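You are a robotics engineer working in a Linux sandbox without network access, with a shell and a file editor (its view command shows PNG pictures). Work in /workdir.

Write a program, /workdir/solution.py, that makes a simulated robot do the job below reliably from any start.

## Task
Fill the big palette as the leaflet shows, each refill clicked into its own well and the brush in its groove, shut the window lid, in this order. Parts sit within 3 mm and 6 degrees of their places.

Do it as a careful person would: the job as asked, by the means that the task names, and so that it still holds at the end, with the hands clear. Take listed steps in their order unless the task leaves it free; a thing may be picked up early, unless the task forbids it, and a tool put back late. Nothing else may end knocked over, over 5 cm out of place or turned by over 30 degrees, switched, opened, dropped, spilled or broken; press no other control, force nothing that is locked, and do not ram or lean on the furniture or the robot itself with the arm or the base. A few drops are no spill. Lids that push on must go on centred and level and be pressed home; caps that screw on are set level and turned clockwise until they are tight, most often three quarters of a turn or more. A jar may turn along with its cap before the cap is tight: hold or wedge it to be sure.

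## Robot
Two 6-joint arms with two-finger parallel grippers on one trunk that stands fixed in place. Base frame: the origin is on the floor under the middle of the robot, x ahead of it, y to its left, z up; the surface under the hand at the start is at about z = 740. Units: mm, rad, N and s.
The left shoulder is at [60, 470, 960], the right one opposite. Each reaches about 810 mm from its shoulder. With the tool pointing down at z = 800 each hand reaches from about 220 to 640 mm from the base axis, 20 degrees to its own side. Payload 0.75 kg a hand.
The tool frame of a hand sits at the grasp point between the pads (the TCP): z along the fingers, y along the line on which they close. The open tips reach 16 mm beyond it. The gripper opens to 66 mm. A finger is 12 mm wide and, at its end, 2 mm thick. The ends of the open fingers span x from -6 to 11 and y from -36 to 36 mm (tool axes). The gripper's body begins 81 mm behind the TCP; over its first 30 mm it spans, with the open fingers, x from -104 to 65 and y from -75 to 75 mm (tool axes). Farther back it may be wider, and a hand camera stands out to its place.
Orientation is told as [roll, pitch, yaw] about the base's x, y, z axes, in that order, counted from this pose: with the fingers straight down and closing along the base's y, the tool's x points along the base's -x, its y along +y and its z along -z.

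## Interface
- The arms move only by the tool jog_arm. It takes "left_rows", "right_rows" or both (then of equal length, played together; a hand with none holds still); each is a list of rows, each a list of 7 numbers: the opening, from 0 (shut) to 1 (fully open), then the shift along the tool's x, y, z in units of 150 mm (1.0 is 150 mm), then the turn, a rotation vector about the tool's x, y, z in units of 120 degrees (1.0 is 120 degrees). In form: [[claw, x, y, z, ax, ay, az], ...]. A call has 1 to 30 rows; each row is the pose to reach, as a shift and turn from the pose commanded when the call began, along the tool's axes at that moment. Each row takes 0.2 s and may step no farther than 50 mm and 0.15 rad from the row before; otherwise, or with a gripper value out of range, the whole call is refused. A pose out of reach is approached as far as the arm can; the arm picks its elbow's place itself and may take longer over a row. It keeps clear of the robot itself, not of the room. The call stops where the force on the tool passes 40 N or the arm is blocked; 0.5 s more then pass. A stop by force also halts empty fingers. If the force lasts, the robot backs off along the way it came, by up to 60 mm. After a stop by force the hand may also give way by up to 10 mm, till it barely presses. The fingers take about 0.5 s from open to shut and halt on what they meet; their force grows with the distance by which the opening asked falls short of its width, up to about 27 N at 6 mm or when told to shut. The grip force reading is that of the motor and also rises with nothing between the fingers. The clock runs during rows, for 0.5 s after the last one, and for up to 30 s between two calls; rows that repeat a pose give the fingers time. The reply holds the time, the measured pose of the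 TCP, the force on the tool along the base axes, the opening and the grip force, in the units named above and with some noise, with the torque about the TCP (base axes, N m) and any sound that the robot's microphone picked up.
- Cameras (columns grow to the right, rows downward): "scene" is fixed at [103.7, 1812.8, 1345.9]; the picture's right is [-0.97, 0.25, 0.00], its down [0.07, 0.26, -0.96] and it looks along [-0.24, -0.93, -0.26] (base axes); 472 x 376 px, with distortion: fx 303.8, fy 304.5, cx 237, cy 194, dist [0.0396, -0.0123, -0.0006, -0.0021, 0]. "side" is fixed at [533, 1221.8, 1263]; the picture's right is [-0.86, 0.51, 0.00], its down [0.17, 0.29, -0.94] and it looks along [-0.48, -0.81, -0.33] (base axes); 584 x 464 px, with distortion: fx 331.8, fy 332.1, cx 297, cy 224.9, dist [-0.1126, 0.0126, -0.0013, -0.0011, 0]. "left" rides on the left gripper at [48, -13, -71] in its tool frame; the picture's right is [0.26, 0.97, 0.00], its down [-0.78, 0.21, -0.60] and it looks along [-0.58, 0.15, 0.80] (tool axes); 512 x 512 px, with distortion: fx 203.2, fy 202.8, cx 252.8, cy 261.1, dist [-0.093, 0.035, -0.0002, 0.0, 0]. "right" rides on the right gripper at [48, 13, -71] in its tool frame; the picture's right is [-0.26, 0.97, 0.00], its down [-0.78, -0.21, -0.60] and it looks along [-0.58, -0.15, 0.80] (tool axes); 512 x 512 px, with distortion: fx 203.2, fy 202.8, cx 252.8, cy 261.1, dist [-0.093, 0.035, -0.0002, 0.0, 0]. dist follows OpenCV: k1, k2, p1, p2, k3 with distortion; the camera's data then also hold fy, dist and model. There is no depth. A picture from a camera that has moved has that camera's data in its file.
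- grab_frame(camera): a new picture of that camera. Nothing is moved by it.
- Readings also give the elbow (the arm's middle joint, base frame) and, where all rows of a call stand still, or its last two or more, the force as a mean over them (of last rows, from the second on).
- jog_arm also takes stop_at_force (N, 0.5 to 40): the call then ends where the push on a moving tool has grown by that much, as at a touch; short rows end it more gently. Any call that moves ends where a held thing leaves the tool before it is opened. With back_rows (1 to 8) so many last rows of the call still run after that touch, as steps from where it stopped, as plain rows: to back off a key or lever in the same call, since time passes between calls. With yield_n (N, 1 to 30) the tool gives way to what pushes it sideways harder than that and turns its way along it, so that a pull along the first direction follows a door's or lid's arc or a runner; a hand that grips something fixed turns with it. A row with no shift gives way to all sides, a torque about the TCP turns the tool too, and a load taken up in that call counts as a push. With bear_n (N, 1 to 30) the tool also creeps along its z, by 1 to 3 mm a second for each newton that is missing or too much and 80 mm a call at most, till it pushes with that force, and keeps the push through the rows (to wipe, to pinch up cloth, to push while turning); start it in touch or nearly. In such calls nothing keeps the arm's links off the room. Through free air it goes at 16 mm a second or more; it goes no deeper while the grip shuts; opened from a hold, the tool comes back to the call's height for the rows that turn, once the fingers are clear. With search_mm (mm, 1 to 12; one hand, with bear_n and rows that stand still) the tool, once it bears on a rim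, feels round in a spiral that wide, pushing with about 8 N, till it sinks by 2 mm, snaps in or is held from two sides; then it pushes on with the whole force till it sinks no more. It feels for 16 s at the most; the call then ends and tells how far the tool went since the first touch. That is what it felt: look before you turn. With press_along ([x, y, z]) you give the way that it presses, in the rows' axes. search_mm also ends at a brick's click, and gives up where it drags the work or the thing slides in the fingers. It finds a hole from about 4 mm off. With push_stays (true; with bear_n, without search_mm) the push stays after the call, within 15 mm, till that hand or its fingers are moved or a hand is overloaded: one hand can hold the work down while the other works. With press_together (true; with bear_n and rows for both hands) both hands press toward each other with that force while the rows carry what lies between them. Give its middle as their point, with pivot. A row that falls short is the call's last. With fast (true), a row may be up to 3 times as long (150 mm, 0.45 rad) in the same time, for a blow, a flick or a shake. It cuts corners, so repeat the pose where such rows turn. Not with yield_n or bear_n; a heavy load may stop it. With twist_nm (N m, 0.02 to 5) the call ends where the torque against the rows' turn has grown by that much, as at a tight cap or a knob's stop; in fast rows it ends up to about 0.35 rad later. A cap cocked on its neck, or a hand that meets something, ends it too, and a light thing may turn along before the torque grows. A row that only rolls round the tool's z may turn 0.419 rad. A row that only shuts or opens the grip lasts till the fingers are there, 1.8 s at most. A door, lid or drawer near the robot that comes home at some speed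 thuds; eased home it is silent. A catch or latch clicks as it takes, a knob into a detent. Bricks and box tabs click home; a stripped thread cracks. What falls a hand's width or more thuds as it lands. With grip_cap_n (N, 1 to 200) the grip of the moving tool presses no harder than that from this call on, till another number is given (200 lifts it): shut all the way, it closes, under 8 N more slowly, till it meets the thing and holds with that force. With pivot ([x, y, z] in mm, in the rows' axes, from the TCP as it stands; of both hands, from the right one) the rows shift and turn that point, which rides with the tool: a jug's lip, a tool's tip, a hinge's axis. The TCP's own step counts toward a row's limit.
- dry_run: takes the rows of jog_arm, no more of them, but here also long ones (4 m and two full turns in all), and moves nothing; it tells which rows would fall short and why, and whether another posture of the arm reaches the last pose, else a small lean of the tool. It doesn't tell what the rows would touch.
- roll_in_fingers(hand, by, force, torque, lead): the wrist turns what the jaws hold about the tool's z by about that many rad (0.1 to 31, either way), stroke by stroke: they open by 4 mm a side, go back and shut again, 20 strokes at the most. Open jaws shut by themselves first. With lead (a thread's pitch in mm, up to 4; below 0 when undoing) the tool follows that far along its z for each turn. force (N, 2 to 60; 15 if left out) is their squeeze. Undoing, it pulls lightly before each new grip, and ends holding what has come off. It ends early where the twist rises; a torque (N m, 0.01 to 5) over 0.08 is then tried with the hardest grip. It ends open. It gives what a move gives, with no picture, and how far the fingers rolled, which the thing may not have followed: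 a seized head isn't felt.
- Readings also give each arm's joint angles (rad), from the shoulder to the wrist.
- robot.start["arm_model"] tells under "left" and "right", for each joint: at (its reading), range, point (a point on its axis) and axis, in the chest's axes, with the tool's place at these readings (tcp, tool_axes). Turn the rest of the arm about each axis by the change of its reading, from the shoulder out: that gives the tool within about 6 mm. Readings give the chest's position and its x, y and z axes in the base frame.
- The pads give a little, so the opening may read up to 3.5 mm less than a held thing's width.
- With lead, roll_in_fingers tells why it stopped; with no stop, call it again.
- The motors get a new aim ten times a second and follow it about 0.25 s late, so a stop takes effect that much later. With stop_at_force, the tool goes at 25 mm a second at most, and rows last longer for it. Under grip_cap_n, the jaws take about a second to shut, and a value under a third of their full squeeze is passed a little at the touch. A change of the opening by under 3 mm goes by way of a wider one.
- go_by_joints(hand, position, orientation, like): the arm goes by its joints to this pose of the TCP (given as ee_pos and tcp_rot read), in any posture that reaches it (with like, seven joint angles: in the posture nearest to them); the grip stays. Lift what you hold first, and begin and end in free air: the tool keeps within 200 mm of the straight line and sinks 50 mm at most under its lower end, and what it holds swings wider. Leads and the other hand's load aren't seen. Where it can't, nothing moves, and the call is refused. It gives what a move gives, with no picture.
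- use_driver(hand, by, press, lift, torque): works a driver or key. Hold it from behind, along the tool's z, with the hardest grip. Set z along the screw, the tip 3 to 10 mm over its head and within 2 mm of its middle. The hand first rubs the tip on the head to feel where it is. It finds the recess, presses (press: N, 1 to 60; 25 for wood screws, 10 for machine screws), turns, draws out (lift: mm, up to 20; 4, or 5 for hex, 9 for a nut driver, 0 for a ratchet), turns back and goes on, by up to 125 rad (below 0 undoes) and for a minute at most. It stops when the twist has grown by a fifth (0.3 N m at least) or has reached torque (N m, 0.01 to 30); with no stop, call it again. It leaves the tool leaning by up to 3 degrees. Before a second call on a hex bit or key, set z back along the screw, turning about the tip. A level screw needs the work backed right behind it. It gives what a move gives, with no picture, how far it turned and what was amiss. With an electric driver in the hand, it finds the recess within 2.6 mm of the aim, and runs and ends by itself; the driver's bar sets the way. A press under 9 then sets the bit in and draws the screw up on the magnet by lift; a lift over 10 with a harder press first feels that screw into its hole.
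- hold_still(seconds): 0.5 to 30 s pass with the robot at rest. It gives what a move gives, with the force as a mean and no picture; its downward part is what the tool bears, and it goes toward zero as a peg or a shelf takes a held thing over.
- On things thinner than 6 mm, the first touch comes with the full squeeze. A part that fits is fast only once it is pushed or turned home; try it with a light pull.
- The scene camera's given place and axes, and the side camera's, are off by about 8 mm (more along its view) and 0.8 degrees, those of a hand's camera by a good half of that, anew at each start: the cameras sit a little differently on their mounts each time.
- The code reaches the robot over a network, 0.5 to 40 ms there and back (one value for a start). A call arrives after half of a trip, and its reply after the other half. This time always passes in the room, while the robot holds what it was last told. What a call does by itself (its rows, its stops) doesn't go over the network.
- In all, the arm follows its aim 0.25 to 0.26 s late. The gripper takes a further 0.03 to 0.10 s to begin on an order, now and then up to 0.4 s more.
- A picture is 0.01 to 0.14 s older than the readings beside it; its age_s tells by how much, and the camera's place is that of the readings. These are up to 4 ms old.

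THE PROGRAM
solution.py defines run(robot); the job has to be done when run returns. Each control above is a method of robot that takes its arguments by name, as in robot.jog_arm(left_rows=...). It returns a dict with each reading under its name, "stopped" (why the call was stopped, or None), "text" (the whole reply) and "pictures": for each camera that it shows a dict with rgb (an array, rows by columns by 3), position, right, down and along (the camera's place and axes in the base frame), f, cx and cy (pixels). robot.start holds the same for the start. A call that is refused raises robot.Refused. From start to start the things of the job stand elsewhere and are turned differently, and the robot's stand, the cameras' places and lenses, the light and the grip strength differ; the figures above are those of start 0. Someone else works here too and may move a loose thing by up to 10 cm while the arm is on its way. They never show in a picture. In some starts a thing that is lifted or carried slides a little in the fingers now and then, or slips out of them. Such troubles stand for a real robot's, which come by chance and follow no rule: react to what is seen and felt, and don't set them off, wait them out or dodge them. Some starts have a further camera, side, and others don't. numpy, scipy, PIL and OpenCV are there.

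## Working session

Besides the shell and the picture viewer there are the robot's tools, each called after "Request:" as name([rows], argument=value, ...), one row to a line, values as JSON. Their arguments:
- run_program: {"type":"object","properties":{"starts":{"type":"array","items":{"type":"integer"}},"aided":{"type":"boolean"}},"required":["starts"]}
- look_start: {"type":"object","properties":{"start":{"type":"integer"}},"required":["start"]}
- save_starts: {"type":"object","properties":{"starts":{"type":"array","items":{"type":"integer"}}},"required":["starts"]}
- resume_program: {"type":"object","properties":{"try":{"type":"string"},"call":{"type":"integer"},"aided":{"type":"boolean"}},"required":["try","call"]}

Start 0 reads:
t: 0.0
left_ee_pos: [348.0, 59.2, 1001.0]
left_tcp_rot: [0.019, 0.014, -0.003]
left_wrist_force: [0.6, -0.5, 0.3]
left_ft_torque: [0.03, 0.03, -0.01]
left_grip_width: 66.1
left_grasp_force: 0.1
left_joint angles: [0.958, 0.546, 0.0, 0.972, 0.002, 1.646, 0.955]
left_elbow: [177.5, 303.3, 1186.3]
right_ee_pos: [398.7, -311.0, 1034.3]
right_tcp_rot: [-0.007, 0.018, 0.002]
right_wrist_force: [0.8, 0.6, 0.5]
right_ft_torque: [0.03, 0.01, 0.0]
right_grip_width: 66.2
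right_grasp_force: 0.0
right_joint angles: [0.438, 0.065, 0.0, 1.578, 0.002, 1.518, 0.435]
right_elbow: [131.4, -437.1, 1254.6]
chest position: [-0.2, 0.1, 959.9]
chest axes: [[1.0, 0.0, 0.0], [0.0, 1.0, 0.0], [0.0, 0.0, 1.0]]
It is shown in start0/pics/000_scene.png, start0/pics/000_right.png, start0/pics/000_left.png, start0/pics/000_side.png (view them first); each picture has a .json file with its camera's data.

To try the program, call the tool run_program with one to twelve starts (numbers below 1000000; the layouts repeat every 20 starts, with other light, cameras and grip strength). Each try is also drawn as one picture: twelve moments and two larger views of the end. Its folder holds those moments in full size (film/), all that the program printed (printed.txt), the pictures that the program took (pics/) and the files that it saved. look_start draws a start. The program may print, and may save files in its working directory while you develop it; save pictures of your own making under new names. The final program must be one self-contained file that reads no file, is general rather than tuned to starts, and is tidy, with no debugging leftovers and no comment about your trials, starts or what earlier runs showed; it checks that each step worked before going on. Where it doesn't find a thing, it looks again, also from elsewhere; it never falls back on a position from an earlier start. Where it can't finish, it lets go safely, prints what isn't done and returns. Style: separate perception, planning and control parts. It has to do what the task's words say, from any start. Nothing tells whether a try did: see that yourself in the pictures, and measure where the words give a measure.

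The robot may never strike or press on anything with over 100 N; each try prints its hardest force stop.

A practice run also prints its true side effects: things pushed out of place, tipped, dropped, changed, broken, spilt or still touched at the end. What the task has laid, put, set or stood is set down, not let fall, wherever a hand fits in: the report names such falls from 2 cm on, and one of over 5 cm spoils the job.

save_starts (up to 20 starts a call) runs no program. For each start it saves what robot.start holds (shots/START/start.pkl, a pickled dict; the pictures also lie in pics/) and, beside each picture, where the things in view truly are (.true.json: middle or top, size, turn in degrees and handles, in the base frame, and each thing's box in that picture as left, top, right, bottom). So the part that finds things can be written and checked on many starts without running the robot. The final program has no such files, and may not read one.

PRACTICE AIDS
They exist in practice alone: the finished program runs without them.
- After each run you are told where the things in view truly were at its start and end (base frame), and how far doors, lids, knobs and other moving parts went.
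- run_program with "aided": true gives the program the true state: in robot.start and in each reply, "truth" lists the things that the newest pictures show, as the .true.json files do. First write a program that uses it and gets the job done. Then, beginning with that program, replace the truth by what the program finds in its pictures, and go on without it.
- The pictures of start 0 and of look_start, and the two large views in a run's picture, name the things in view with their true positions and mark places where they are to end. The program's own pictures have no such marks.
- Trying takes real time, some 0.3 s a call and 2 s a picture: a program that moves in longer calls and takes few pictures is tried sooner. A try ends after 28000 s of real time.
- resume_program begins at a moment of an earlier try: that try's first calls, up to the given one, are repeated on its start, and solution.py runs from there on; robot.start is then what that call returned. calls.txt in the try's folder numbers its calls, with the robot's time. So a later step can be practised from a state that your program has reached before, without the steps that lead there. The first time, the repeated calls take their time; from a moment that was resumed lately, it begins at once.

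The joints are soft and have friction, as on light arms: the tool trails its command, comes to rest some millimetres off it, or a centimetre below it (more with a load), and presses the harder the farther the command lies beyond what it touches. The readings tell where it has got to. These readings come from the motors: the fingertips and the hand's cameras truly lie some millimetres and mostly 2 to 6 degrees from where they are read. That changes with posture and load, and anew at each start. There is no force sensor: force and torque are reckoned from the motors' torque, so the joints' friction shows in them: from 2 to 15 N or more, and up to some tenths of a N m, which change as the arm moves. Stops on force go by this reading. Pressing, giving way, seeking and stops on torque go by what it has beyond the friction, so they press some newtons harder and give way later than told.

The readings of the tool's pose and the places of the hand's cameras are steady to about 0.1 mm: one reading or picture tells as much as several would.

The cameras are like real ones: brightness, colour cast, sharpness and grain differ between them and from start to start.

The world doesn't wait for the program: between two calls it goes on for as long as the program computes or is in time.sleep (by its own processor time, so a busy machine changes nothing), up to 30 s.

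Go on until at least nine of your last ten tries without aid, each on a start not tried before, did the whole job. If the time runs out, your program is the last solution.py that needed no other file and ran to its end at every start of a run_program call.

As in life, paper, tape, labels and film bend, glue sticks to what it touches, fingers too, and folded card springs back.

```bash
cd /workdir; ls -laR . | head -50; for f in start0/pics/*.json; do echo $f; cat $f; echo; done; nproc; free -g; python3 -c "import cv2, scipy, numpy; print(cv2.__version__, scipy.__version__, numpy.__version__)"; pip list 2>/dev/null
```

```text
.:
total 16
drwxr-xr-x  4 agent agent 4096 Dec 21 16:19 .
drwxr-xr-x 22 root  root  4096 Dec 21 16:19 ..
drwxr-xr-x  2 agent agent 4096 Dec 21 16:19 pics
drwxr-xr-x  3 agent agent 4096 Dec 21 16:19 start0

./pics:
total 8
drwxr-xr-x 2 agent agent 4096 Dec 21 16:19 .
drwxr-xr-x 4 agent agent 4096 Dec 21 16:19 ..

./start0:
total 12
drwxr-xr-x 3 agent agent 4096 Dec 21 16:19 .
drwxr-xr-x 4 agent agent 4096 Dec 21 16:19 ..
drwxr-xr-x 2 agent agent 4096 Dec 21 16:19 pics

./start0/pics:
total 1232
drwxr-xr-x 2 agent agent   4096 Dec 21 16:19 .
drwxr-xr-x 3 agent agent   4096 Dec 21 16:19 ..
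-rw-r--r-- 1 agent agent    268 Jan  1  1970 000_left.json
-rw-r--r-- 1 agent agent 329730 Jan  1  1970 000_left.png
-rw-r--r-- 1 agent agent    273 Jan  1  1970 000_right.json
-rw-r--r-- 1 agent agent 325738 Jan  1  1970 000_right.png
-rw-r--r-- 1 agent agent    277 Jan  1  1970 000_scene.json
-rw-r--r-- 1 agent agent 220339 Jan  1  1970 000_scene.png
-rw-r--r-- 1 agent agent    277 Jan  1  1970 000_side.json
-rw-r--r-- 1 agent agent 355392 Jan  1  1970 000_side.png
start0/pics/000_left.json
{"position": [301.4, 45.2, 1072.4], "right": [-0.2539, 0.967, 0.0212], "down": [0.7847, 0.1932, 0.5889], "along": [0.5654, 0.1662, -0.8079], "f": 203.2, "cx": 252.8, "cy": 261.1, "fy": 202.8, "dist": [-0.093, 0.035, -0.0002, 0.0, 0], "model": "radial", "age_s": 0.045}
start0/pics/000_right.json
{"position": [352.4, -296.1, 1105.7], "right": [0.2526, 0.9676, -0.0114], "down": [0.7867, -0.1985, 0.5845], "along": [0.5633, -0.1566, -0.8113], "f": 203.2, "cx": 252.8, "cy": 261.1, "fy": 202.8, "dist": [-0.093, 0.035, -0.0002, 0.0, 0], "model": "radial", "age_s": 0.032}
start0/pics/000_scene.json
{"position": [103.7, 1812.8, 1345.9], "right": [-0.9676, 0.2524, 0.0], "down": [0.0668, 0.2561, -0.9643], "along": [-0.2434, -0.9331, -0.2647], "f": 303.8, "cx": 237.0, "cy": 194.0, "fy": 304.5, "dist": [0.0396, -0.0123, -0.0006, -0.0021, 0], "model": "radial", "age_s": 0.063}
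start0/pics/000_side.json
{"position": [533.0, 1221.8, 1263.0], "right": [-0.8613, 0.5081, 0.0], "down": [0.1689, 0.2864, -0.9431], "along": [-0.4791, -0.8123, -0.3325], "f": 331.8, "cx": 297.0, "cy": 224.9, "fy": 332.1, "dist": [-0.1126, 0.0126, -0.0013, -0.0011, 0], "model": "radial", "age_s": 0.112}
2
               total        used        free      shared  buff/cache   available
Mem:               3           0           3           0           0           3
Swap:              0           0           0
4.12.0 1.16.1 2.3.5
```

View /workdir/start0/pics/000_scene.png

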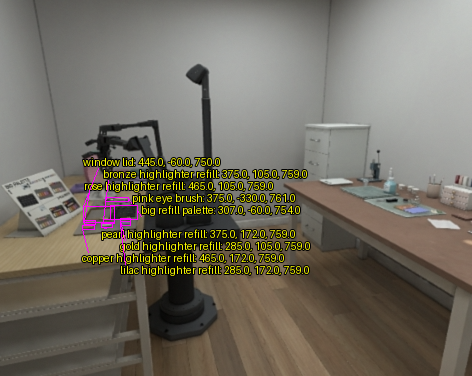

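View /workdir/start0/pics/000_right.png

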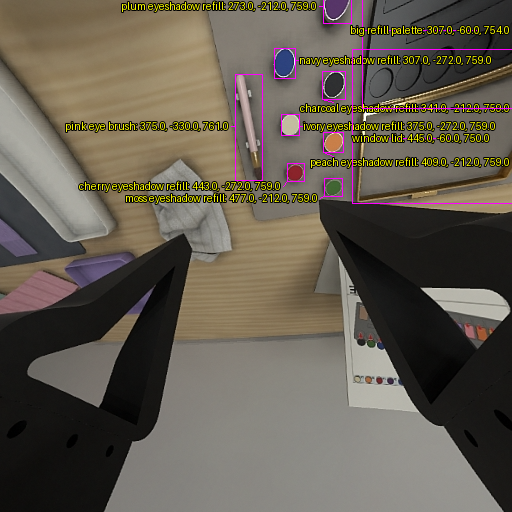

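View /workdir/start0/pics/000_left.png

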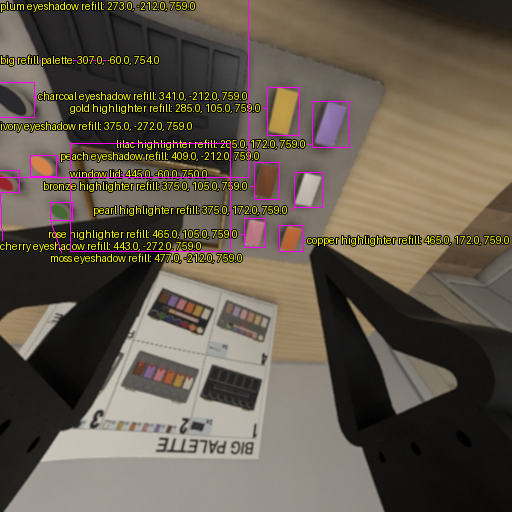

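View /workdir/start0/pics/000_side.png

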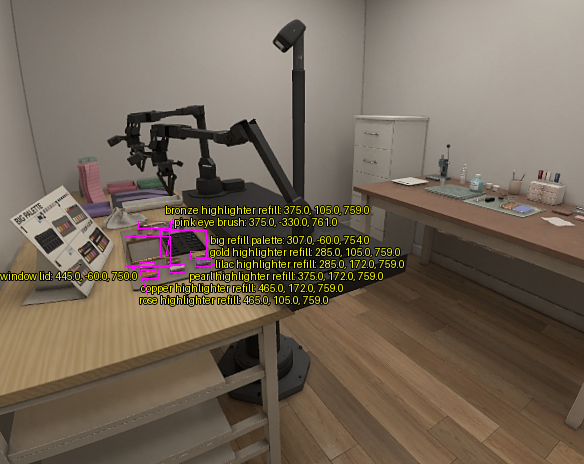

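Request:
save_starts(starts=[0,1,2,3,4,5,6,7,8,9,10,11,12,13,14,15,16,17,18,19])

```text
shots/0: start.pkl, pics/000_scene.true.json, pics/000_right.true.json, pics/000_left.true.json, pics/000_side.true.json
shots/1: start.pkl, pics/000_scene.true.json, pics/000_right.true.json, pics/000_left.true.json, pics/000_side.true.json
shots/2: start.pkl, pics/000_scene.true.json, pics/000_right.true.json, pics/000_left.true.json, pics/000_side.true.json
shots/3: start.pkl, pics/000_scene.true.json, pics/000_right.true.json, pics/000_left.true.json, pics/000_side.true.json
shots/4: start.pkl, pics/000_scene.true.json, pics/000_right.true.json, pics/000_left.true.json, pics/000_side.true.json
shots/5: start.pkl, pics/000_scene.true.json, pics/000_right.true.json, pics/000_left.true.json, pics/000_side.true.json
shots/6: start.pkl, pics/000_scene.true.json, pics/000_right.true.json, pics/000_left.true.json, pics/000_side.true.json
shots/7: start.pkl, pics/000_scene.true.json, pics/000_right.true.json, pics/000_left.true.json, pics/000_side.true.json
shots/8: start.pkl, pics/000_scene.true.json, pics/000_right.true.json, pics/000_left.true.json, pics/000_side.true.json
shots/9: start.pkl, pics/000_scene.true.json, pics/000_right.true.json, pics/000_left.true.json, pics/000_side.true.json
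shots/10: start.pkl, pics/000_scene.true.json, pics/000_right.true.json, pics/000_left.true.json, pics/000_side.true.json
shots/11: start.pkl, pics/000_scene.true.json, pics/000_right.true.json, pics/000_left.true.json, pics/000_side.true.json
shots/12: start.pkl, pics/000_scene.true.json, pics/000_right.true.json, pics/000_left.true.json, pics/000_side.true.json
shots/13: start.pkl, pics/000_scene.true.json, pics/000_right.true.json, pics/000_left.true.json, pics/000_side.true.json
shots/14: start.pkl, pics/000_scene.true.json, pics/000_right.true.json, pics/000_left.true.json, pics/000_side.true.json
shots/15: start.pkl, pics/000_scene.true.json, pics/000_right.true.json, pics/000_left.true.json, pics/000_side.true.json
shots/16: start.pkl, pics/000_scene.true.json, pics/000_right.true.json, pics/000_left.true.json, pics/000_side.true.json
shots/17: start.pkl, pics/000_scene.true.json, pics/000_right.true.json, pics/000_left.true.json, pics/000_side.true.json
shots/18: start.pkl, pics/000_scene.true.json, pics/000_right.true.json, pics/000_left.true.json, pics/000_side.true.json
shots/19: start.pkl, pics/000_scene.true.json, pics/000_right.true.json, pics/000_left.true.json, pics/000_side.true.json
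```

```bash
cd /workdir; ls shots/0 shots/0/pics; cat shots/0/pics/000_side.true.json; echo; python3 -c "
import pickle
d=pickle.load(open('shots/0/start.pkl','rb'))
for k,v in d.items():
    if k=='pictures':
        for c,p in v.items(): print(c,{a:(b if a!='rgb' else b.shape) for a,b in p.items()})
    else: print(k,repr(v))
"
```

```text
shots/0:
pics
start.pkl

shots/0/pics:
000_left.json
000_left.png
000_left.true.json
000_right.json
000_right.png
000_right.true.json
000_scene.json
000_scene.png
000_scene.true.json
000_side.json
000_side.png
000_side.true.json
{"time_s": 0.0, "things": [{"name": "pink eye brush", "centre": [375.0, -330.0, 761.0], "size": [140.0, 12.0, 12.0], "yaw": 0.0, "tilt": 0, "foot_top_z": [755.0, 767.0], "box": [138, 221, 170, 228]}, {"name": "pearl highlighter refill", "centre": [375.0, 172.0, 759.0], "size": [28.0, 49.0, 8.0], "yaw": -90.0, "tilt": 0, "foot_top_z": [755.0, 763.0], "box": [169, 264, 185, 272]}, {"name": "gold highlighter refill", "centre": [285.0, 105.0, 759.0], "size": [28.0, 49.0, 8.0], "yaw": -90.0, "tilt": 0, "foot_top_z": [755.0, 763.0], "box": [190, 251, 206, 259]}, {"name": "copper highlighter refill", "centre": [465.0, 172.0, 759.0], "size": [28.0, 49.0, 8.0], "yaw": -90.0, "tilt": 0, "foot_top_z": [755.0, 763.0], "box": [141, 269, 158, 278]}, {"name": "rose highlighter refill", "centre": [465.0, 105.0, 759.0], "size": [28.0, 49.0, 8.0], "yaw": -90.0, "tilt": 0, "foot_top_z": [755.0, 763.0], "box": [139, 262, 155, 270]}, {"name": "lilac highlighter refill", "centre": [285.0, 172.0, 759.0], "size": [28.0, 49.0, 8.0], "yaw": -90.0, "tilt": 0, "foot_top_z": [755.0, 763.0], "box": [195, 258, 211, 266]}, {"name": "bronze highlighter refill", "centre": [375.0, 105.0, 759.0], "size": [28.0, 49.0, 8.0], "yaw": -90.0, "tilt":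 0, "foot_top_z": [755.0, 763.0], "box": [165, 257, 181, 265]}, {"name": "ivory eyeshadow refill", "centre": [375.0, -272.0, 759.0], "size": [26.0, 26.0, 8.0], "yaw": 90.0, "tilt": 0, "foot_top_z": [755.0, 763.0]}, {"name": "peach eyeshadow refill", "centre": [409.0, -212.0, 759.0], "size": [26.0, 26.0, 8.0], "yaw": 90.0, "tilt": 0, "foot_top_z": [755.0, 763.0]}, {"name": "cherry eyeshadow refill", "centre": [443.0, -272.0, 759.0], "size": [26.0, 26.0, 8.0], "yaw": 90.0, "tilt": 0, "foot_top_z": [755.0, 763.0]}, {"name": "plum eyeshadow refill", "centre": [273.0, -212.0, 759.0], "size": [26.0, 26.0, 8.0], "yaw": 90.0, "tilt": 0, "foot_top_z": [755.0, 763.0]}, {"name": "navy eyeshadow refill", "centre": [307.0, -272.0, 759.0], "size": [26.0, 26.0, 8.0], "yaw": 90.0, "tilt": 0, "foot_top_z": [755.0, 763.0]}, {"name": "moss eyeshadow refill", "centre": [477.0, -212.0, 759.0], "size": [26.0, 26.0, 8.0], "yaw": 90.0, "tilt": 0, "foot_top_z": [755.0, 763.0]}, {"name": "charcoal eyeshadow refill", "centre": [341.0, -212.0, 759.0], "size": [26.0, 26.0, 8.0], "yaw": 90.0, "tilt": 0, "foot_top_z": [755.0, 763.0]}, {"name": "window lid", "centre": [445.0, -60.0, 750.0], "handles": [[516.0, -60.0, 758.0]], "moves": "turns", "axis": [0.0, 1.0, 0.0], "pivot": [375.0, -60.0, 758.0], "now": 180.0, "shut_open": [0.0, 180.0], "box": [125, 236, 170, 266]}, {"name": "big refill palette", "centre": [307.0, -60.0, 754.0], "size": [222.0, 139.0, 12.0], "yaw": -90.0, "tilt": 0, "foot_top_z": [748.0, 760.0], "box": [160, 230, 206, 257]}]}
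stopped None
text 't: 0.0\nleft_ee_pos: [348.0, 59.2, 1001.0]\nleft_tcp_rot: [0.019, 0.014, -0.003]\nleft_wrist_force: [0.6, -0.5, 0.3]\nleft_ft_torque: [0.03, 0.03, -0.01]\nleft_grip_width: 66.1\nleft_grasp_force: 0.1\nleft_joint angles: [0.958, 0.546, 0.0, 0.972, 0.002, 1.646, 0.955]\nleft_elbow: [177.5, 303.3, 1186.3]\nright_ee_pos: [398.7, -311.0, 1034.3]\nright_tcp_rot: [-0.007, 0.018, 0.002]\nright_wrist_force: [0.8, 0.6, 0.5]\nright_ft_torque: [0.03, 0.01, 0.0]\nright_grip_width: 66.2\nright_grasp_force: 0.0\nright_joint angles: [0.438, 0.065, 0.0, 1.578, 0.002, 1.518, 0.435]\nright_elbow: [131.4, -437.1, 1254.6]\nchest position: [-0.2, 0.1, 959.9]\nchest axes: [[1.0, 0.0, 0.0], [0.0, 1.0, 0.0], [0.0, 0.0, 1.0]]'
t 0.0
left_ee_pos [348.0, 59.2, 1001.0]
left_tcp_rot [0.019, 0.014, -0.003]
left_wrist_force [0.6, -0.5, 0.3]
left_ft_torque [0.03, 0.03, -0.01]
left_grip_width 66.1
left_grasp_force 0.1
left_joint angles [0.958, 0.546, 0.0, 0.972, 0.002, 1.646, 0.955]
left_elbow [177.5, 303.3, 1186.3]
right_ee_pos [398.7, -311.0, 1034.3]
right_tcp_rot [-0.007, 0.018, 0.002]
right_wrist_force [0.8, 0.6, 0.5]
right_ft_torque [0.03, 0.01, 0.0]
right_grip_width 66.2
right_grasp_force 0.0
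right_joint angles [0.438, 0.065, 0.0, 1.578, 0.002, 1.518, 0.435]
right_elbow [131.4, -437.1, 1254.6]
chest position [-0.2, 0.1, 959.9]
chest axes [[1.0, 0.0, 0.0], [0.0, 1.0, 0.0], [0.0, 0.0, 1.0]]
scene {'position': array([ 103.7, 1812.8, 1345.9]), 'right': array([-0.9676,  0.2524,  0.    ]), 'down': array([ 0.0668,  0.2561, -0.9643]), 'along': array([-0.2434, -0.9331, -0.2647]), 'f': 303.8, 'cx': 237.0, 'cy': 194.0, 'fy': 304.5, 'dist': array([ 0.0396, -0.0123, -0.0006, -0.0021,  0.    ]), 'model': 'radial', 'age_s': 0.063, 'rgb': (376, 472, 3)}
right {'position': array([ 352.4, -296.1, 1105.7]), 'right': array([ 0.2526,  0.9676, -0.0114]), 'down': array([ 0.7867, -0.1985,  0.5845]), 'along': array([ 0.5633, -0.1566, -0.8113]), 'f': 203.2, 'cx': 252.8, 'cy': 261.1, 'fy': 202.8, 'dist': array([-0.093 ,  0.035 , -0.0002,  0.    ,  0.    ]), 'model': 'radial', 'age_s': 0.032, 'rgb': (512, 512, 3)}
left {'position': array([ 301.4,   45.2, 1072.4]), 'right': array([-0.2539,  0.967 ,  0.0212]), 'down': array([0.7847, 0.1932, 0.5889]), 'along': array([ 0.5654,  0.1662, -0.8079]), 'f': 203.2, 'cx': 252.8, 'cy': 261.1, 'fy': 202.8, 'dist': array([-0.093 ,  0.035 , -0.0002,  0.    ,  0.    ]), 'model': 'radial', 'age_s': 0.045, 'rgb': (512, 512, 3)}
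side {'position': array([ 533. , 1221.8, 1263. ]), 'right': array([-0.8613,  0.5081,  0.    ]), 'down': array([ 0.1689,  0.2864, -0.9431]), 'along': array([-0.4791, -0.8123, -0.3325]), 'f': 331.8, 'cx': 297.0, 'cy': 224.9, 'fy': 332.1, 'dist': array([-0.1126,  0.0126, -0.0013, -0.0011,  0.    ]), 'model': 'radial', 'age_s': 0.112, 'rgb': (464, 584, 3)}
arm_model {'left': {'at': [0.95871, 0.54664, 0.0, 0.97285, 0.00157, 1.64602, 0.95487], 'range': [[-3.05433, 3.05433], [-1.81514, 1.22173], [0.0, 0.0], [0.03491, 3.10669], [-3.05433, 3.05433], [-1.8326, 2.19911], [-3.05433, 3.05433]], 'point': [[60.0, 470.0, -48.1], [60.0, 470.0, 0.0], [60.0, 470.0, 0.0], [178.8, 300.7, 225.3], [293.6, 137.3, 235.6], [350.9, 55.5, 240.7], [349.4, 57.5, 136.0]], 'axis': [[0.0, 0.0, -1.0], [0.8185, 0.5745, 0.0], [0.0, 0.0, 0.0], [0.8185, 0.5745, 0.0], [-0.5738, 0.8174, -0.0513], [0.8185, 0.5744, -0.0016], [0.0151, -0.0187, 0.9997]], 'slides': [False, False, False, False, False, False, False], 'tcp': [348.0, 59.2, 41.1], 'tool_axes': [[-0.9999, 0.0032, 0.0143], [0.0034, 0.9998, 0.0186], [-0.0143, 0.0187, -0.9997]]}, 'right': {'at': [0.43825, 0.06458, 0.0, 1.57813, 0.00175, 1.51809, 0.43529], 'range': [[-3.05433, 3.05433], [-1.81514, 1.22173], [0.0, 0.0], [0.03491, 3.10669], [-3.05433, 3.05433], [-1.8326, 2.19911], [-3.05433, 3.05433]], 'point': [[60.0, -470.0, -48.0], [60.0, -470.0, 0.0], [60.0, -470.0, 0.0], [131.3, -436.6, 295.5], [312.0, -351.9, 281.2], [402.3, -309.6, 274.0], [400.4, -310.3, 169.2]], 'axis': [[0.0, 0.0, 1.0], [-0.4244, 0.9055, 0.0], [0.0, 0.0, 0.0], [-0.4244, 0.9055, 0.0], [0.9032, 0.4233, -0.0719], [-0.4242, 0.9055, 0.0018], [-0.0182, -0.0066, -0.9998]], 'slides': [False, False, False, False, False, False, False], 'tcp': [398.7, -310.9, 74.3], 'tool_axes': [[-0.9998, -0.002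, 0.0174], [-0.0021, 1.0, -0.0065], [-0.0174, -0.0066, -0.9998]]}}
```

```bash
cd /workdir; python3 -c "
import json,glob,pickle
for s in range(20):
    T={}
    for f in glob.glob(f'shots/{s}/pics/*.true.json'):
        for t in json.load(open(f))['things']: T[t['name']]=t
    d=pickle.load(open(f'shots/{s}/start.pkl','rb'))
    print('==',s,d['left_ee_pos'],d['right_ee_pos'],d['chest position'],d['chest axes'],list(d['pictures']), d['pictures']['left']['f'], d['pictures']['left']['rgb'].shape)
    for n,t in sorted(T.items(), key=lambda x:x[0].split()[1]):
        print('   ',n,t['centre'],t.get('size'),t.get('yaw'),t.get('pivot',''),t.get('axis',''),t.get('now',''))
" | head -220
```

```text
== 0 [348.0, 59.2, 1001.0] [398.7, -311.0, 1034.3] [-0.2, 0.1, 959.9] [[1.0, 0.0, 0.0], [0.0, 1.0, 0.0], [0.0, 0.0, 1.0]] ['scene', 'right', 'left', 'side'] 203.2 (512, 512, 3)
    pink eye brush [375.0, -330.0, 761.0] [140.0, 12.0, 12.0] 0.0   
    ivory eyeshadow refill [375.0, -272.0, 759.0] [26.0, 26.0, 8.0] 90.0   
    peach eyeshadow refill [409.0, -212.0, 759.0] [26.0, 26.0, 8.0] 90.0   
    cherry eyeshadow refill [443.0, -272.0, 759.0] [26.0, 26.0, 8.0] 90.0   
    plum eyeshadow refill [273.0, -212.0, 759.0] [26.0, 26.0, 8.0] 90.0   
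    navy eyeshadow refill [307.0, -272.0, 759.0] [26.0, 26.0, 8.0] 90.0   
    moss eyeshadow refill [477.0, -212.0, 759.0] [26.0, 26.0, 8.0] 90.0   
    charcoal eyeshadow refill [341.0, -212.0, 759.0] [26.0, 26.0, 8.0] 90.0   
    pearl highlighter refill [375.0, 172.0, 759.0] [28.0, 49.0, 8.0] -90.0   
    gold highlighter refill [285.0, 105.0, 759.0] [28.0, 49.0, 8.0] -90.0   
    copper highlighter refill [465.0, 172.0, 759.0] [28.0, 49.0, 8.0] -90.0   
    rose highlighter refill [465.0, 105.0, 759.0] [28.0, 49.0, 8.0] -90.0   
    lilac highlighter refill [285.0, 172.0, 759.0] [28.0, 49.0, 8.0] -90.0   
    bronze highlighter refill [375.0, 105.0, 759.0] [28.0, 49.0, 8.0] -90.0   
    window lid [445.0, -60.0, 750.0] None None [375.0, -60.0, 758.0] [0.0, 1.0, 0.0] 180.0
    big refill palette [307.0, -60.0, 754.0] [222.0, 139.0, 12.0] -90.0   
== 1 [352.3, 12.0, 1000.0] [333.5, -326.0, 1064.3] [-0.3, 0.0, 959.9] [[1.0, 0.0, 0.0], [0.0, 1.0, 0.0], [0.0, 0.0, 1.0]] ['scene', 'right', 'left', 'side'] 203.2 (512, 512, 3)
    pink eye brush [375.0, -380.0, 761.0] [140.0, 12.0, 12.0] 0.0   
    ivory eyeshadow refill [375.0, -322.0, 759.0] [26.0, 26.0, 8.0] 90.0   
    peach eyeshadow refill [409.0, -262.0, 759.0] [26.0, 26.0, 8.0] 90.0   
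    cherry eyeshadow refill [443.0, -322.0, 759.0] [26.0, 26.0, 8.0] 90.0   
    plum eyeshadow refill [273.0, -262.0, 759.0] [26.0, 26.0, 8.0] 90.0   
    navy eyeshadow refill [307.0, -322.0, 759.0] [26.0, 26.0, 8.0] 90.0   
    moss eyeshadow refill [477.0, -262.0, 759.0] [26.0, 26.0, 8.0] 90.0   
    charcoal eyeshadow refill [341.0, -262.0, 759.0] [26.0, 26.0, 8.0] 90.0   
    pearl highlighter refill [375.0, 122.0, 759.0] [28.0, 49.0, 8.0] -90.0   
    gold highlighter refill [285.0, 55.0, 759.0] [28.0, 49.0, 8.0] -90.0   
    copper highlighter refill [465.0, 122.0, 759.0] [28.0, 49.0, 8.0] -90.0   
    rose highlighter refill [465.0, 55.0, 759.0] [28.0, 49.0, 8.0] -90.0   
    lilac highlighter refill [285.0, 122.0, 759.0] [28.0, 49.0, 8.0] -90.0   
    bronze highlighter refill [375.0, 55.0, 759.0] [28.0, 49.0, 8.0] -90.0   
    window lid [445.0, -110.0, 750.0] None None [375.0, -110.0, 758.0] [0.0, 1.0, 0.0] 180.0
    big refill palette [307.0, -110.0, 754.0] [222.0, 139.0, 12.0] -90.0   
== 2 [338.1, 101.1, 1002.1] [327.2, -261.2, 1118.8] [-0.1, 0.0, 960.0] [[1.0, 0.0004, 0.0], [-0.0004, 1.0, 0.0], [0.0, 0.0, 1.0]] ['scene', 'right', 'left', 'side'] 203.2 (512, 512, 3)
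    pink eye brush [375.0, -330.0, 761.0] [140.0, 12.0, 12.0] 0.0   
    ivory eyeshadow refill [375.0, -272.0, 759.0] [26.0, 26.0, 8.0] 90.0   
    peach eyeshadow refill [409.0, -212.0, 759.0] [26.0, 26.0, 8.0] 90.0   
    cherry eyeshadow refill [443.0, -272.0, 759.0] [26.0, 26.0, 8.0] 90.0   
    plum eyeshadow refill [273.0, -212.0, 759.0] [26.0, 26.0, 8.0] 90.0   
    navy eyeshadow refill [307.0, -272.0, 759.0] [26.0, 26.0, 8.0] 90.0   
    moss eyeshadow refill [477.0, -212.0, 759.0] [26.0, 26.0, 8.0] 90.0   
    charcoal eyeshadow refill [341.0, -212.0, 759.0] [26.0, 26.0, 8.0] 90.0   
    pearl highlighter refill [375.0, 172.0, 759.0] [28.0, 49.0, 8.0] -90.0   
    gold highlighter refill [285.0, 105.0, 759.0] [28.0, 49.0, 8.0] -90.0   
    copper highlighter refill [465.0, 172.0, 759.0] [28.0, 49.0, 8.0] -90.0   
    rose highlighter refill [465.0, 105.0, 759.0] [28.0, 49.0, 8.0] -90.0   
    lilac highlighter refill [285.0, 172.0, 759.0] [28.0, 49.0, 8.0] -90.0   
    bronze highlighter refill [375.0, 105.0, 759.0] [28.0, 49.0, 8.0] -90.0   
    window lid [445.0, -60.0, 750.0] None None [375.0, -60.0, 758.0] [0.0, 1.0, 0.0] 180.0
    big refill palette [307.0, -60.0, 754.0] [222.0, 139.0, 12.0] -90.0   
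== 3 [349.0, 48.9, 1001.3] [324.6, -263.9, 1108.5] [0.0, 0.1, 960.1] [[1.0, 0.0004, 0.0], [-0.0004, 1.0, 0.0], [0.0, 0.0, 1.0]] ['scene', 'right', 'left', 'side'] 203.2 (512, 512, 3)
    pink eye brush [375.0, -330.0, 761.0] [140.0, 12.0, 12.0] 0.0   
    ivory eyeshadow refill [375.0, -272.0, 759.0] [26.0, 26.0, 8.0] 90.0   
    peach eyeshadow refill [409.0, -212.0, 759.0] [26.0, 26.0, 8.0] 90.0   
    cherry eyeshadow refill [443.0, -272.0, 759.0] [26.0, 26.0, 8.0] 90.0   
    plum eyeshadow refill [273.0, -212.0, 759.0] [26.0, 26.0, 8.0] 90.0   
    navy eyeshadow refill [307.0, -272.0, 759.0] [26.0, 26.0, 8.0] 90.0   
    moss eyeshadow refill [477.0, -212.0, 759.0] [26.0, 26.0, 8.0] 90.0   
    charcoal eyeshadow refill [341.0, -212.0, 759.0] [26.0, 26.0, 8.0] 90.0   
    pearl highlighter refill [375.0, 172.0, 759.0] [28.0, 49.0, 8.0] -90.0   
    gold highlighter refill [285.0, 105.0, 759.0] [28.0, 49.0, 8.0] -90.0   
    copper highlighter refill [465.0, 172.0, 759.0] [28.0, 49.0, 8.0] -90.0   
    rose highlighter refill [465.0, 105.0, 759.0] [28.0, 49.0, 8.0] -90.0   
    lilac highlighter refill [285.0, 172.0, 759.0] [28.0, 49.0, 8.0] -90.0   
    bronze highlighter refill [375.0, 105.0, 759.0] [28.0, 49.0, 8.0] -90.0   
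    window lid [445.0, -60.0, 750.0] None None [375.0, -60.0, 758.0] [0.0, 1.0, 0.0] 180.0
    big refill palette [307.0, -60.0, 754.0] [222.0, 139.0, 12.0] -90.0   
== 4 [288.6, 7.8, 1052.1] [386.5, -344.2, 1072.6] [-0.1, 0.0, 959.9] [[1.0, 0.0, 0.0], [0.0, 1.0, 0.0], [0.0, 0.0, 1.0]] ['scene', 'right', 'left', 'side'] 203.2 (512, 512, 3)
    pink eye brush [375.0, -380.0, 761.0] [140.0, 12.0, 12.0] 0.0   
    ivory eyeshadow refill [375.0, -322.0, 759.0] [26.0, 26.0, 8.0] 90.0   
    peach eyeshadow refill [409.0, -262.0, 759.0] [26.0, 26.0, 8.0] 90.0   
    cherry eyeshadow refill [443.0, -322.0, 759.0] [26.0, 26.0, 8.0] 90.0   
    plum eyeshadow refill [273.0, -262.0, 759.0] [26.0, 26.0, 8.0] 90.0   
    navy eyeshadow refill [307.0, -322.0, 759.0] [26.0, 26.0, 8.0] 90.0   
    moss eyeshadow refill [477.0, -262.0, 759.0] [26.0, 26.0, 8.0] 90.0   
    charcoal eyeshadow refill [341.0, -262.0, 759.0] [26.0, 26.0, 8.0] 90.0   
    pearl highlighter refill [375.0, 122.0, 759.0] [28.0, 49.0, 8.0] -90.0   
    gold highlighter refill [285.0, 55.0, 759.0] [28.0, 49.0, 8.0] -90.0   
    copper highlighter refill [465.0, 122.0, 759.0] [28.0, 49.0, 8.0] -90.0   
    rose highlighter refill [465.0, 55.0, 759.0] [28.0, 49.0, 8.0] -90.0   
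    lilac highlighter refill [285.0, 122.0, 759.0] [28.0, 49.0, 8.0] -90.0   
    bronze highlighter refill [375.0, 55.0, 759.0] [28.0, 49.0, 8.0] -90.0   
    window lid [445.0, -110.0, 750.0] None None [375.0, -110.0, 758.0] [0.0, 1.0, 0.0] 180.0
    big refill palette [307.0, -110.0, 754.0] [222.0, 139.0, 12.0] -90.0   
== 5 [349.4, 47.0, 1000.6] [353.2, -223.6, 1040.2] [0.1, -0.1, 959.9] [[1.0, 0.0, 0.0], [0.0, 1.0, 0.0], [0.0, 0.0, 1.0]] ['scene', 'right', 'left', 'side'] 203.2 (512, 512, 3)
    pink eye brush [425.0, -330.0, 761.0] [140.0, 12.0, 12.0] 0.0   
    ivory eyeshadow refill [425.0, -272.0, 759.0] [26.0, 26.0, 8.0] 90.0   
    peach eyeshadow refill [459.0, -212.0, 759.0] [26.0, 26.0, 8.0] 90.0   
    cherry eyeshadow refill [493.0, -272.0, 759.0] [26.0, 26.0, 8.0] 90.0   
    plum eyeshadow refill [323.0, -212.0, 759.0] [26.0, 26.0, 8.0] 90.0   
    navy eyeshadow refill [357.0, -272.0, 759.0] [26.0, 26.0, 8.0] 90.0   
    moss eyeshadow refill [527.0, -212.0, 759.0] [26.0, 26.0, 8.0] 90.0   
    charcoal eyeshadow refill [391.0, -212.0, 759.0] [26.0, 26.0, 8.0] 90.0   
    pearl highlighter refill [425.0, 172.0, 759.0] [28.0, 49.0, 8.0] -90.0   
    gold highlighter refill [335.0, 105.0, 759.0] [28.0, 49.0, 8.0] -90.0   
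    copper highlighter refill [515.0, 172.0, 759.0] [28.0, 49.0, 8.0] -90.0   
    rose highlighter refill [515.0, 105.0, 759.0] [28.0, 49.0, 8.0] -90.0   
    lilac highlighter refill [335.0, 172.0, 759.0] [28.0, 49.0, 8.0] -90.0   
    bronze highlighter refill [425.0, 105.0, 759.0] [28.0, 49.0, 8.0] -90.0   
    window lid [495.0, -60.0, 750.0] None None [425.0, -60.0, 758.0] [0.0, 1.0, 0.0] 180.0
    big refill palette [357.0, -60.0, 754.0] [222.0, 139.0, 12.0] -90.0   
== 6 [344.3, 75.2, 1001.0] [385.8, -313.4, 1057.6] [-0.1, 0.1, 960.1] [[1.0, 0.0, 0.0], [0.0, 1.0, 0.0], [0.0, 0.0, 1.0]] ['scene', 'right', 'left', 'side'] 203.2 (512, 512, 3)
    pink eye brush [375.0, -330.0, 761.0] [140.0, 12.0, 12.0] 0.0   
    ivory eyeshadow refill [375.0, -272.0, 759.0] [26.0, 26.0, 8.0] 90.0   
    peach eyeshadow refill [409.0, -212.0, 759.0] [26.0, 26.0, 8.0] 90.0   
    cherry eyeshadow refill [443.0, -272.0, 759.0] [26.0, 26.0, 8.0] 90.0   
    plum eyeshadow refill [273.0, -212.0, 759.0] [26.0, 26.0, 8.0] 90.0   
    navy eyeshadow refill [307.0, -272.0, 759.0] [26.0, 26.0, 8.0] 90.0   
    moss eyeshadow refill [477.0, -212.0, 759.0] [26.0, 26.0, 8.0] 90.0   
    charcoal eyeshadow refill [341.0, -212.0, 759.0] [26.0, 26.0, 8.0] 90.0   
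    pearl highlighter refill [375.0, 172.0, 759.0] [28.0, 49.0, 8.0] -90.0   
    gold highlighter refill [285.0, 105.0, 759.0] [28.0, 49.0, 8.0] -90.0   
    copper highlighter refill [465.0, 172.0, 759.0] [28.0, 49.0, 8.0] -90.0   
    rose highlighter refill [465.0, 105.0, 759.0] [28.0, 49.0, 8.0] -90.0   
    lilac highlighter refill [285.0, 172.0, 759.0] [28.0, 49.0, 8.0] -90.0   
    bronze highlighter refill [375.0, 105.0, 759.0] [28.0, 49.0, 8.0] -90.0   
    window lid [445.0, -60.0, 750.0] None None [375.0, -60.0, 758.0] [0.0, 1.0, 0.0] 180.0
    big refill palette [307.0, -60.0, 754.0] [222.0, 139.0, 12.0] -90.0   
== 7 [287.6, -15.2, 1000.1] [313.2, -370.2, 1096.7] [-0.4, -0.1, 959.9] [[1.0, 0.0, 0.0], [0.0, 1.0, 0.0], [0.0, 0.0, 1.0]] ['scene', 'right', 'left', 'side'] 203.2 (512, 512, 3)
    pink eye brush [425.0, -430.0, 761.0] [140.0, 12.0, 12.0] 0.0   
    ivory eyeshadow refill [425.0, -372.0, 759.0] [26.0, 26.0, 8.0] 90.0   
    peach eyeshadow refill [459.0, -312.0, 759.0] [26.0, 26.0, 8.0] 90.0   
    cherry eyeshadow refill [493.0, -372.0, 759.0] [26.0, 26.0, 8.0] 90.0   
    plum eyeshadow refill [323.0, -312.0, 759.0] [26.0, 26.0, 8.0] 90.0   
    navy eyeshadow refill [357.0, -372.0, 759.0] [26.0, 26.0, 8.0] 90.0   
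    moss eyeshadow refill [527.0, -312.0, 759.0] [26.0, 26.0, 8.0] 90.0   
    charcoal eyeshadow refill [391.0, -312.0, 759.0] [26.0, 26.0, 8.0] 90.0   
    pearl highlighter refill [425.0, 72.0, 759.0] [28.0, 49.0, 8.0] -90.0   
    gold highlighter refill [335.0, 5.0, 759.0] [28.0, 49.0, 8.0] -90.0   
    copper highlighter refill [515.0, 72.0, 759.0] [28.0, 49.0, 8.0] -90.0   
    rose highlighter refill [515.0, 5.0, 759.0] [28.0, 49.0, 8.0] -90.0   
    lilac highlighter refill [335.0, 72.0, 759.0] [28.0, 49.0, 8.0] -90.0   
    bronze highlighter refill [425.0, 5.0, 759.0] [28.0, 49.0, 8.0] -90.0   
    window lid [495.0, -160.0, 750.0] None None [425.0, -160.0, 758.0] [0.0, 1.0, 0.0] 180.0
    big refill palette [357.0, -160.0, 754.0] [222.0, 139.0, 12.0] -90.0   
== 8 [287.4, -17.7, 1000.5] [318.3, -321.1, 1130.1] [0.0, -0.1, 960.0] [[1.0, 0.0, 0.0], [0.0, 1.0, 0.0], [0.0, 0.0, 1.0]] ['scene', 'right', 'left', 'side'] 203.2 (512, 512, 3)
    pink eye brush [375.0, -430.0, 761.0] [140.0, 12.0, 12.0] 0.0   
    ivory eyeshadow refill [375.0, -372.0, 759.0] [26.0, 26.0, 8.0] 90.0   
    peach eyeshadow refill [409.0, -312.0, 759.0] [26.0, 26.0, 8.0] 90.0   
    cherry eyeshadow refill [443.0, -372.0, 759.0] [26.0, 26.0, 8.0] 90.0   
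    plum eyeshadow refill [273.0, -312.0, 759.0] [26.0, 26.0, 8.0] 90.0   
    navy eyeshadow refill [307.0, -372.0, 759.0] [26.0, 26.0, 8.0] 90.0   
    moss eyeshadow refill [477.0, -312.0, 759.0] [26.0, 26.0, 8.0] 90.0   
    charcoal eyeshadow refill [341.0, -312.0, 759.0] [26.0, 26.0, 8.0] 90.0   
    pearl highlighter refill [375.0, 72.0, 759.0] [28.0, 49.0, 8.0] -90.0   
    gold highlighter refill [285.0, 5.0, 759.0] [28.0, 49.0, 8.0] -90.0   
    copper highlighter refill [465.0, 72.0, 759.0] [28.0, 49.0, 8.0] -90.0   
    rose highlighter refill [465.0, 5.0, 759.0] [28.0, 49.0, 8.0] -90.0   
    lilac highlighter refill [285.0, 72.0, 759.0] [28.0, 49.0, 8.0] -90.0   
    bronze highlighter refill [375.0, 5.0, 759.0] [28.0, 49.0, 8.0] -90.0   
    window lid [445.0, -160.0, 750.0] None None [375.0, -160.0, 758.0] [0.0, 1.0, 0.0] 180.0
    big refill palette [307.0, -160.0, 754.0] [222.0, 139.0, 12.0] -90.0   
== 9 [339.4, 99.5, 1002.0] [360.4, -211.7, 1040.7] [-0.0, 0.1, 960.0] [[1.0, 0.0, 0.0], [0.0, 1.0, 0.0], [0.0, 0.0, 1.0]] ['scene', 'right', 'left', 'side'] 203.2 (512, 512, 3)
    pink eye brush [375.0, -330.0, 761.0] [140.0, 12.0, 12.0] 0.0   
    ivory eyeshadow refill [375.0, -272.0, 759.0] [26.0, 26.0, 8.0] 90.0   
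    peach eyeshadow refill [409.0, -212.0, 759.0] [26.0, 26.0, 8.0] 90.0   
    cherry eyeshadow refill [443.0, -272.0, 759.0] [26.0, 26.0, 8.0] 90.0   
    plum eyeshadow refill [273.0, -212.0, 759.0] [26.0, 26.0, 8.0] 90.0   
    navy eyeshadow refill [307.0, -272.0, 759.0] [26.0, 26.0, 8.0] 90.0   
    moss eyeshadow refill [477.0, -212.0, 759.0] [26.0, 26.0, 8.0] 90.0   
    charcoal eyeshadow refill [341.0, -212.0, 759.0] [26.0, 26.0, 8.0] 90.0   
    pearl highlighter refill [375.0, 172.0, 759.0] [28.0, 49.0, 8.0] -90.0   
    gold highlighter refill [285.0, 105.0, 759.0] [28.0, 49.0, 8.0] -90.0   
    copper highlighter refill [465.0, 172.0, 759.0] [28.0, 49.0, 8.0] -90.0   
    rose highlighter refill [465.0, 105.0, 759.0] [28.0, 49.0, 8.0] -90.0   
    lilac highlighter refill [285.0, 172.0, 759.0] [28.0, 49.0, 8.0] -90.0   
    bronze highlighter refill [375.0, 105.0, 759.0] [28.0, 49.0, 8.0] -90.0   
    window lid [445.0, -60.0, 750.0] None None [375.0, -60.0, 758.0] [0.0, 1.0, 0.0] 180.0
    big refill palette [307.0, -60.0, 754.0] [222.0, 139.0, 12.0] -90.0   
== 10 [350.9, 34.9, 1000.1] [301.7, -185.6, 1109.5] [0.1, -0.1, 959.8] [[1.0, 0.0, 0.0], [0.0, 1.0, 0.0], [0.0, 0.0, 1.0]] ['scene', 'right', 'left', 'side'] 203.2 (512, 512, 3)
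    pink eye brush [375.0, -330.0, 761.0] [140.0, 12.0, 12.0] 0.0   
    ivory eyeshadow refill [375.0, -272.0, 759.0] [26.0, 26.0, 8.0] 90.0   
    peach eyeshadow refill [409.0, -212.0, 759.0] [26.0, 26.0, 8.0] 90.0   
    cherry eyeshadow refill [443.0, -272.0, 759.0] [26.0, 26.0, 8.0] 90.0   
    plum eyeshadow refill [273.0, -212.0, 759.0] [26.0, 26.0, 8.0] 90.0   
    navy eyeshadow refill [307.0, -272.0, 759.0] [26.0, 26.0, 8.0] 90.0   
    moss eyeshadow refill [477.0, -212.0, 759.0] [26.0, 26.0, 8.0] 90.0   
    charcoal eyeshadow refill [341.0, -212.0, 759.0] [26.0, 26.0, 8.0] 90.0   
    pearl highlighter refill [375.0, 172.0, 759.0] [28.0, 49.0, 8.0] -90.0   
    gold highlighter refill [285.0, 105.0, 759.0] [28.0, 49.0, 8.0] -90.0   
    copper highlighter refill [465.0, 172.0, 759.0] [28.0, 49.0, 8.0] -90.0   
    rose highlighter refill [465.0, 105.0, 759.0] [28.0, 49.0, 8.0] -90.0   
    lilac highlighter refill [285.0, 172.0, 759.0] [28.0, 49.0, 8.0] -90.0   
    bronze highlighter refill [375.0, 105.0, 759.0] [28.0, 49.0, 8.0] -90.0   
    window lid [445.0, -60.0, 750.0] None None [375.0, -60.0, 758.0] [0.0, 1.0, 0.0] 180.0
    big refill palette [307.0, -60.0, 754.0] [222.0, 139.0, 12.0] -90.0   
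== 11 [282.5, 61.1, 1076.2] [357.8, -260.1, 1026.6] [-0.0, -0.0, 960.1] [[1.0, 0.0, 0.0], [0.0, 1.0, 0.0], [0.0, 0.0, 1.0]] ['scene', 'right', 'left', 'side'] 203.2 (512, 512, 3)
    pink eye brush [375.0, -330.0, 761.0] [140.0, 12.0, 12.0] 0.0   
    ivory eyeshadow refill [375.0, -272.0, 759.0] [26.0, 26.0, 8.0] 90.0   
    peach eyeshadow refill [409.0, -212.0, 759.0] [26.0, 26.0, 8.0] 90.0   
    cherry eyeshadow refill [443.0, -272.0, 759.0] [26.0, 26.0, 8.0] 90.0   
    plum eyeshadow refill [273.0, -212.0, 759.0] [26.0, 26.0, 8.0] 90.0   
    navy eyeshadow refill [307.0, -272.0, 759.0] [26.0, 26.0, 8.0] 90.0   
    moss eyeshadow refill [477.0, -212.0, 759.0] [26.0, 26.0, 8.0] 90.0   
    charcoal eyeshadow refill [341.0, -212.0, 759.0] [26.0, 26.0, 8.0] 90.0   
    pearl highlighter refill [375.0, 172.0, 759.0] [28.0, 49.0, 8.0] -90.0   
    gold highlighter refill [285.0, 105.0, 759.0] [28.0, 49.0, 8.0] -90.0   
    copper highlighter refill [465.0, 172.0, 759.0] [28.0, 49.0, 8.0] -90.0   
    rose highlighter refill [465.0, 105.0, 759.0] [28.0, 49.0, 8.0] -90.0   
    lilac highlighter refill [285.0, 172.0, 759.0] [28.0, 49.0, 8.0] -90.0   
    bronze highlighter refill [375.0, 105.0, 759.0] [28.0, 49.0, 8.0] -90.0   
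    window lid [445.0, -60.0, 750.0] None None [375.0, -60.0, 758.0] [0.0, 1.0, 0.0] 180.0
    big refill palette [307.0, -60.0, 754.0] [222.0, 139.0, 12.0] -90.0   
== 12 [345.2, 76.7, 1022.0] [402.3, -332.1, 1073.3] [-0.0, -0.0, 960.1] [[1.0, 0.0, 0.0], [0.0, 1.0, 0.0], [0.0, 0.0, 1.0]] ['scene', 'right', 'left', 'side'] 203.2 (512, 512, 3)
    pink eye brush [375.0, -330.0, 761.0] [140.0, 12.0, 12.0] 0.0   
    ivory eyeshadow refill [375.0, -272.0, 759.0] [26.0, 26.0, 8.0] 90.0   
    peach eyeshadow refill [409.0, -212.0, 759.0] [26.0, 26.0, 8.0] 90.0   
    cherry eyeshadow refill [443.0, -272.0, 759.0] [26.0, 26.0, 8.0] 90.0   
    plum eyeshadow refill [273.0, -212.0, 759.0] [26.0, 26.0, 8.0] 90.0   
    navy eyeshadow refill [307.0, -272.0, 759.0] [26.0, 26.0, 8.0] 90.0   
    moss eyeshadow refill [477.0, -212.0, 759.0] [26.0, 26.0, 8.0] 90.0   
    charcoal eyeshadow refill [341.0, -212.0, 759.0] [26.0, 26.0, 8.0] 90.0   
    pearl highlighter refill [375.0, 172.0, 759.0] [28.0, 49.0, 8.0] -90.0   
    gold highlighter refill [285.0, 105.0, 759.0] [28.0, 49.0, 8.0] -90.0   
    copper highlighter refill [465.0, 172.0, 759.0] [28.0, 49.0, 8.0] -90.0   
    rose highlighter refill [465.0, 105.0, 759.0] [28.0, 49.0, 8.0] -90.0   
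    lilac highlighter refill [285.0, 172.0, 759.0] [28.0, 49.0, 8.0] -90.0   
    bronze highlighter refill [375.0, 105.0, 759.0] [28.0, 49.0, 8.0] -90.0   
    window lid [445.0, -60.0, 750.0] None None [375.0, -60.0, 758.0] [0.0, 1.0, 0.0] 180.0Exception ignored on flushing sys.stdout:
BrokenPipeError: [Errno 32] Broken pipe
```

```bash
cd /workdir; mkdir -p v; python3 -c "
import cv2,numpy as np
for k in range(4):
  ims=[]
  for s in range(5*k,5*k+5):
    ims.append(np.vstack([cv2.imread(f'shots/{s}/pics/000_{c}.png') for c in ('left','right')]))
  cv2.imwrite(f'v/m{k}.png',np.hstack(ims))
"
```

```text
(no output)
```

```bash
cd /workdir; python3 -c "
import json,glob,pickle
for s in range(20):
    T={}
    for f in glob.glob(f'shots/{s}/pics/*.true.json'):
        for t in json.load(open(f))['things']: T[t['name']]=t
    d=pickle.load(open(f'shots/{s}/start.pkl','rb'))
    p=T['big refill palette']['centre']
    sig=[(n.split()[0],t['centre'][0]-p[0],t['centre'][1]-p[1],t['centre'][2],t.get('yaw')) for n,t in sorted(T.items())]
    print(s,p,hash(str(sig))%1000,len(sig),d['left_ee_pos'],d['right_ee_pos'],list(d['pictures']), d['pictures']['left']['f'],d['pictures']['left']['cx'],d['pictures']['right']['f'])
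"
```

```text
0 [307.0, -60.0, 754.0] 493 16 [348.0, 59.2, 1001.0] [398.7, -311.0, 1034.3] ['scene', 'right', 'left', 'side'] 203.2 252.8 203.2
1 [307.0, -110.0, 754.0] 493 16 [352.3, 12.0, 1000.0] [333.5, -326.0, 1064.3] ['scene', 'right', 'left', 'side'] 203.2 252.8 203.2
2 [307.0, -60.0, 754.0] 493 16 [338.1, 101.1, 1002.1] [327.2, -261.2, 1118.8] ['scene', 'right', 'left', 'side'] 203.2 252.8 203.2
3 [307.0, -60.0, 754.0] 493 16 [349.0, 48.9, 1001.3] [324.6, -263.9, 1108.5] ['scene', 'right', 'left', 'side'] 203.2 252.8 203.2
4 [307.0, -110.0, 754.0] 493 16 [288.6, 7.8, 1052.1] [386.5, -344.2, 1072.6] ['scene', 'right', 'left', 'side'] 203.2 252.8 203.2
5 [357.0, -60.0, 754.0] 493 16 [349.4, 47.0, 1000.6] [353.2, -223.6, 1040.2] ['scene', 'right', 'left', 'side'] 203.2 252.8 203.2
6 [307.0, -60.0, 754.0] 493 16 [344.3, 75.2, 1001.0] [385.8, -313.4, 1057.6] ['scene', 'right', 'left', 'side'] 203.2 252.8 203.2
7 [357.0, -160.0, 754.0] 493 16 [287.6, -15.2, 1000.1] [313.2, -370.2, 1096.7] ['scene', 'right', 'left', 'side'] 203.2 252.8 203.2
8 [307.0, -160.0, 754.0] 493 16 [287.4, -17.7, 1000.5] [318.3, -321.1, 1130.1] ['scene', 'right', 'left', 'side'] 203.2 252.8 203.2
9 [307.0, -60.0, 754.0] 493 16 [339.4, 99.5, 1002.0] [360.4, -211.7, 1040.7] ['scene', 'right', 'left', 'side'] 203.2 252.8 203.2
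10 [307.0, -60.0, 754.0] 493 16 [350.9, 34.9, 1000.1] [301.7, -185.6, 1109.5] ['scene', 'right', 'left', 'side'] 203.2 252.8 203.2
11 [307.0, -60.0, 754.0] 493 16 [282.5, 61.1, 1076.2] [357.8, -260.1, 1026.6] ['scene', 'right', 'left', 'side'] 203.2 252.8 203.2
12 [307.0, -60.0, 754.0] 493 16 [345.2, 76.7, 1022.0] [402.3, -332.1, 1073.3] ['scene', 'right', 'left', 'side'] 203.2 252.8 203.2
13 [307.0, -60.0, 754.0] 306 16 [344.7, 73.6, 1000.8] [431.8, -346.4, 1036.8] ['scene', 'right', 'left', 'side'] 203.2 252.8 203.2
14 [307.0, -60.0, 754.0] 493 16 [349.6, 48.0, 1000.8] [339.8, -243.3, 1041.0] ['scene', 'right', 'left', 'side'] 203.2 252.8 203.2
15 [307.0, -160.0, 754.0] 493 16 [351.7, 17.0, 1000.2] [328.4, -357.4, 1115.0] ['scene', 'right', 'left', 'side'] 203.2 252.8 203.2
16 [307.0, -60.0, 754.0] 493 16 [287.8, 26.7, 1054.2] [433.0, -305.0, 1025.8] ['scene', 'right', 'left', 'side'] 203.2 252.8 203.2
17 [407.0, -110.0, 754.0] 493 16 [349.7, 43.8, 1000.9] [371.5, -287.4, 1058.3] ['scene', 'right', 'left', 'side'] 203.2 252.8 203.2
18 [307.0, -60.0, 754.0] 493 16 [343.4, 80.3, 1001.6] [350.6, -227.3, 1062.9] ['scene', 'right', 'left', 'side'] 203.2 252.8 203.2
19 [357.0, -60.0, 754.0] 493 16 [287.1, 35.4, 1054.9] [340.9, -243.2, 1103.3] ['scene', 'right', 'left', 'side'] 203.2 252.8 203.2
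```

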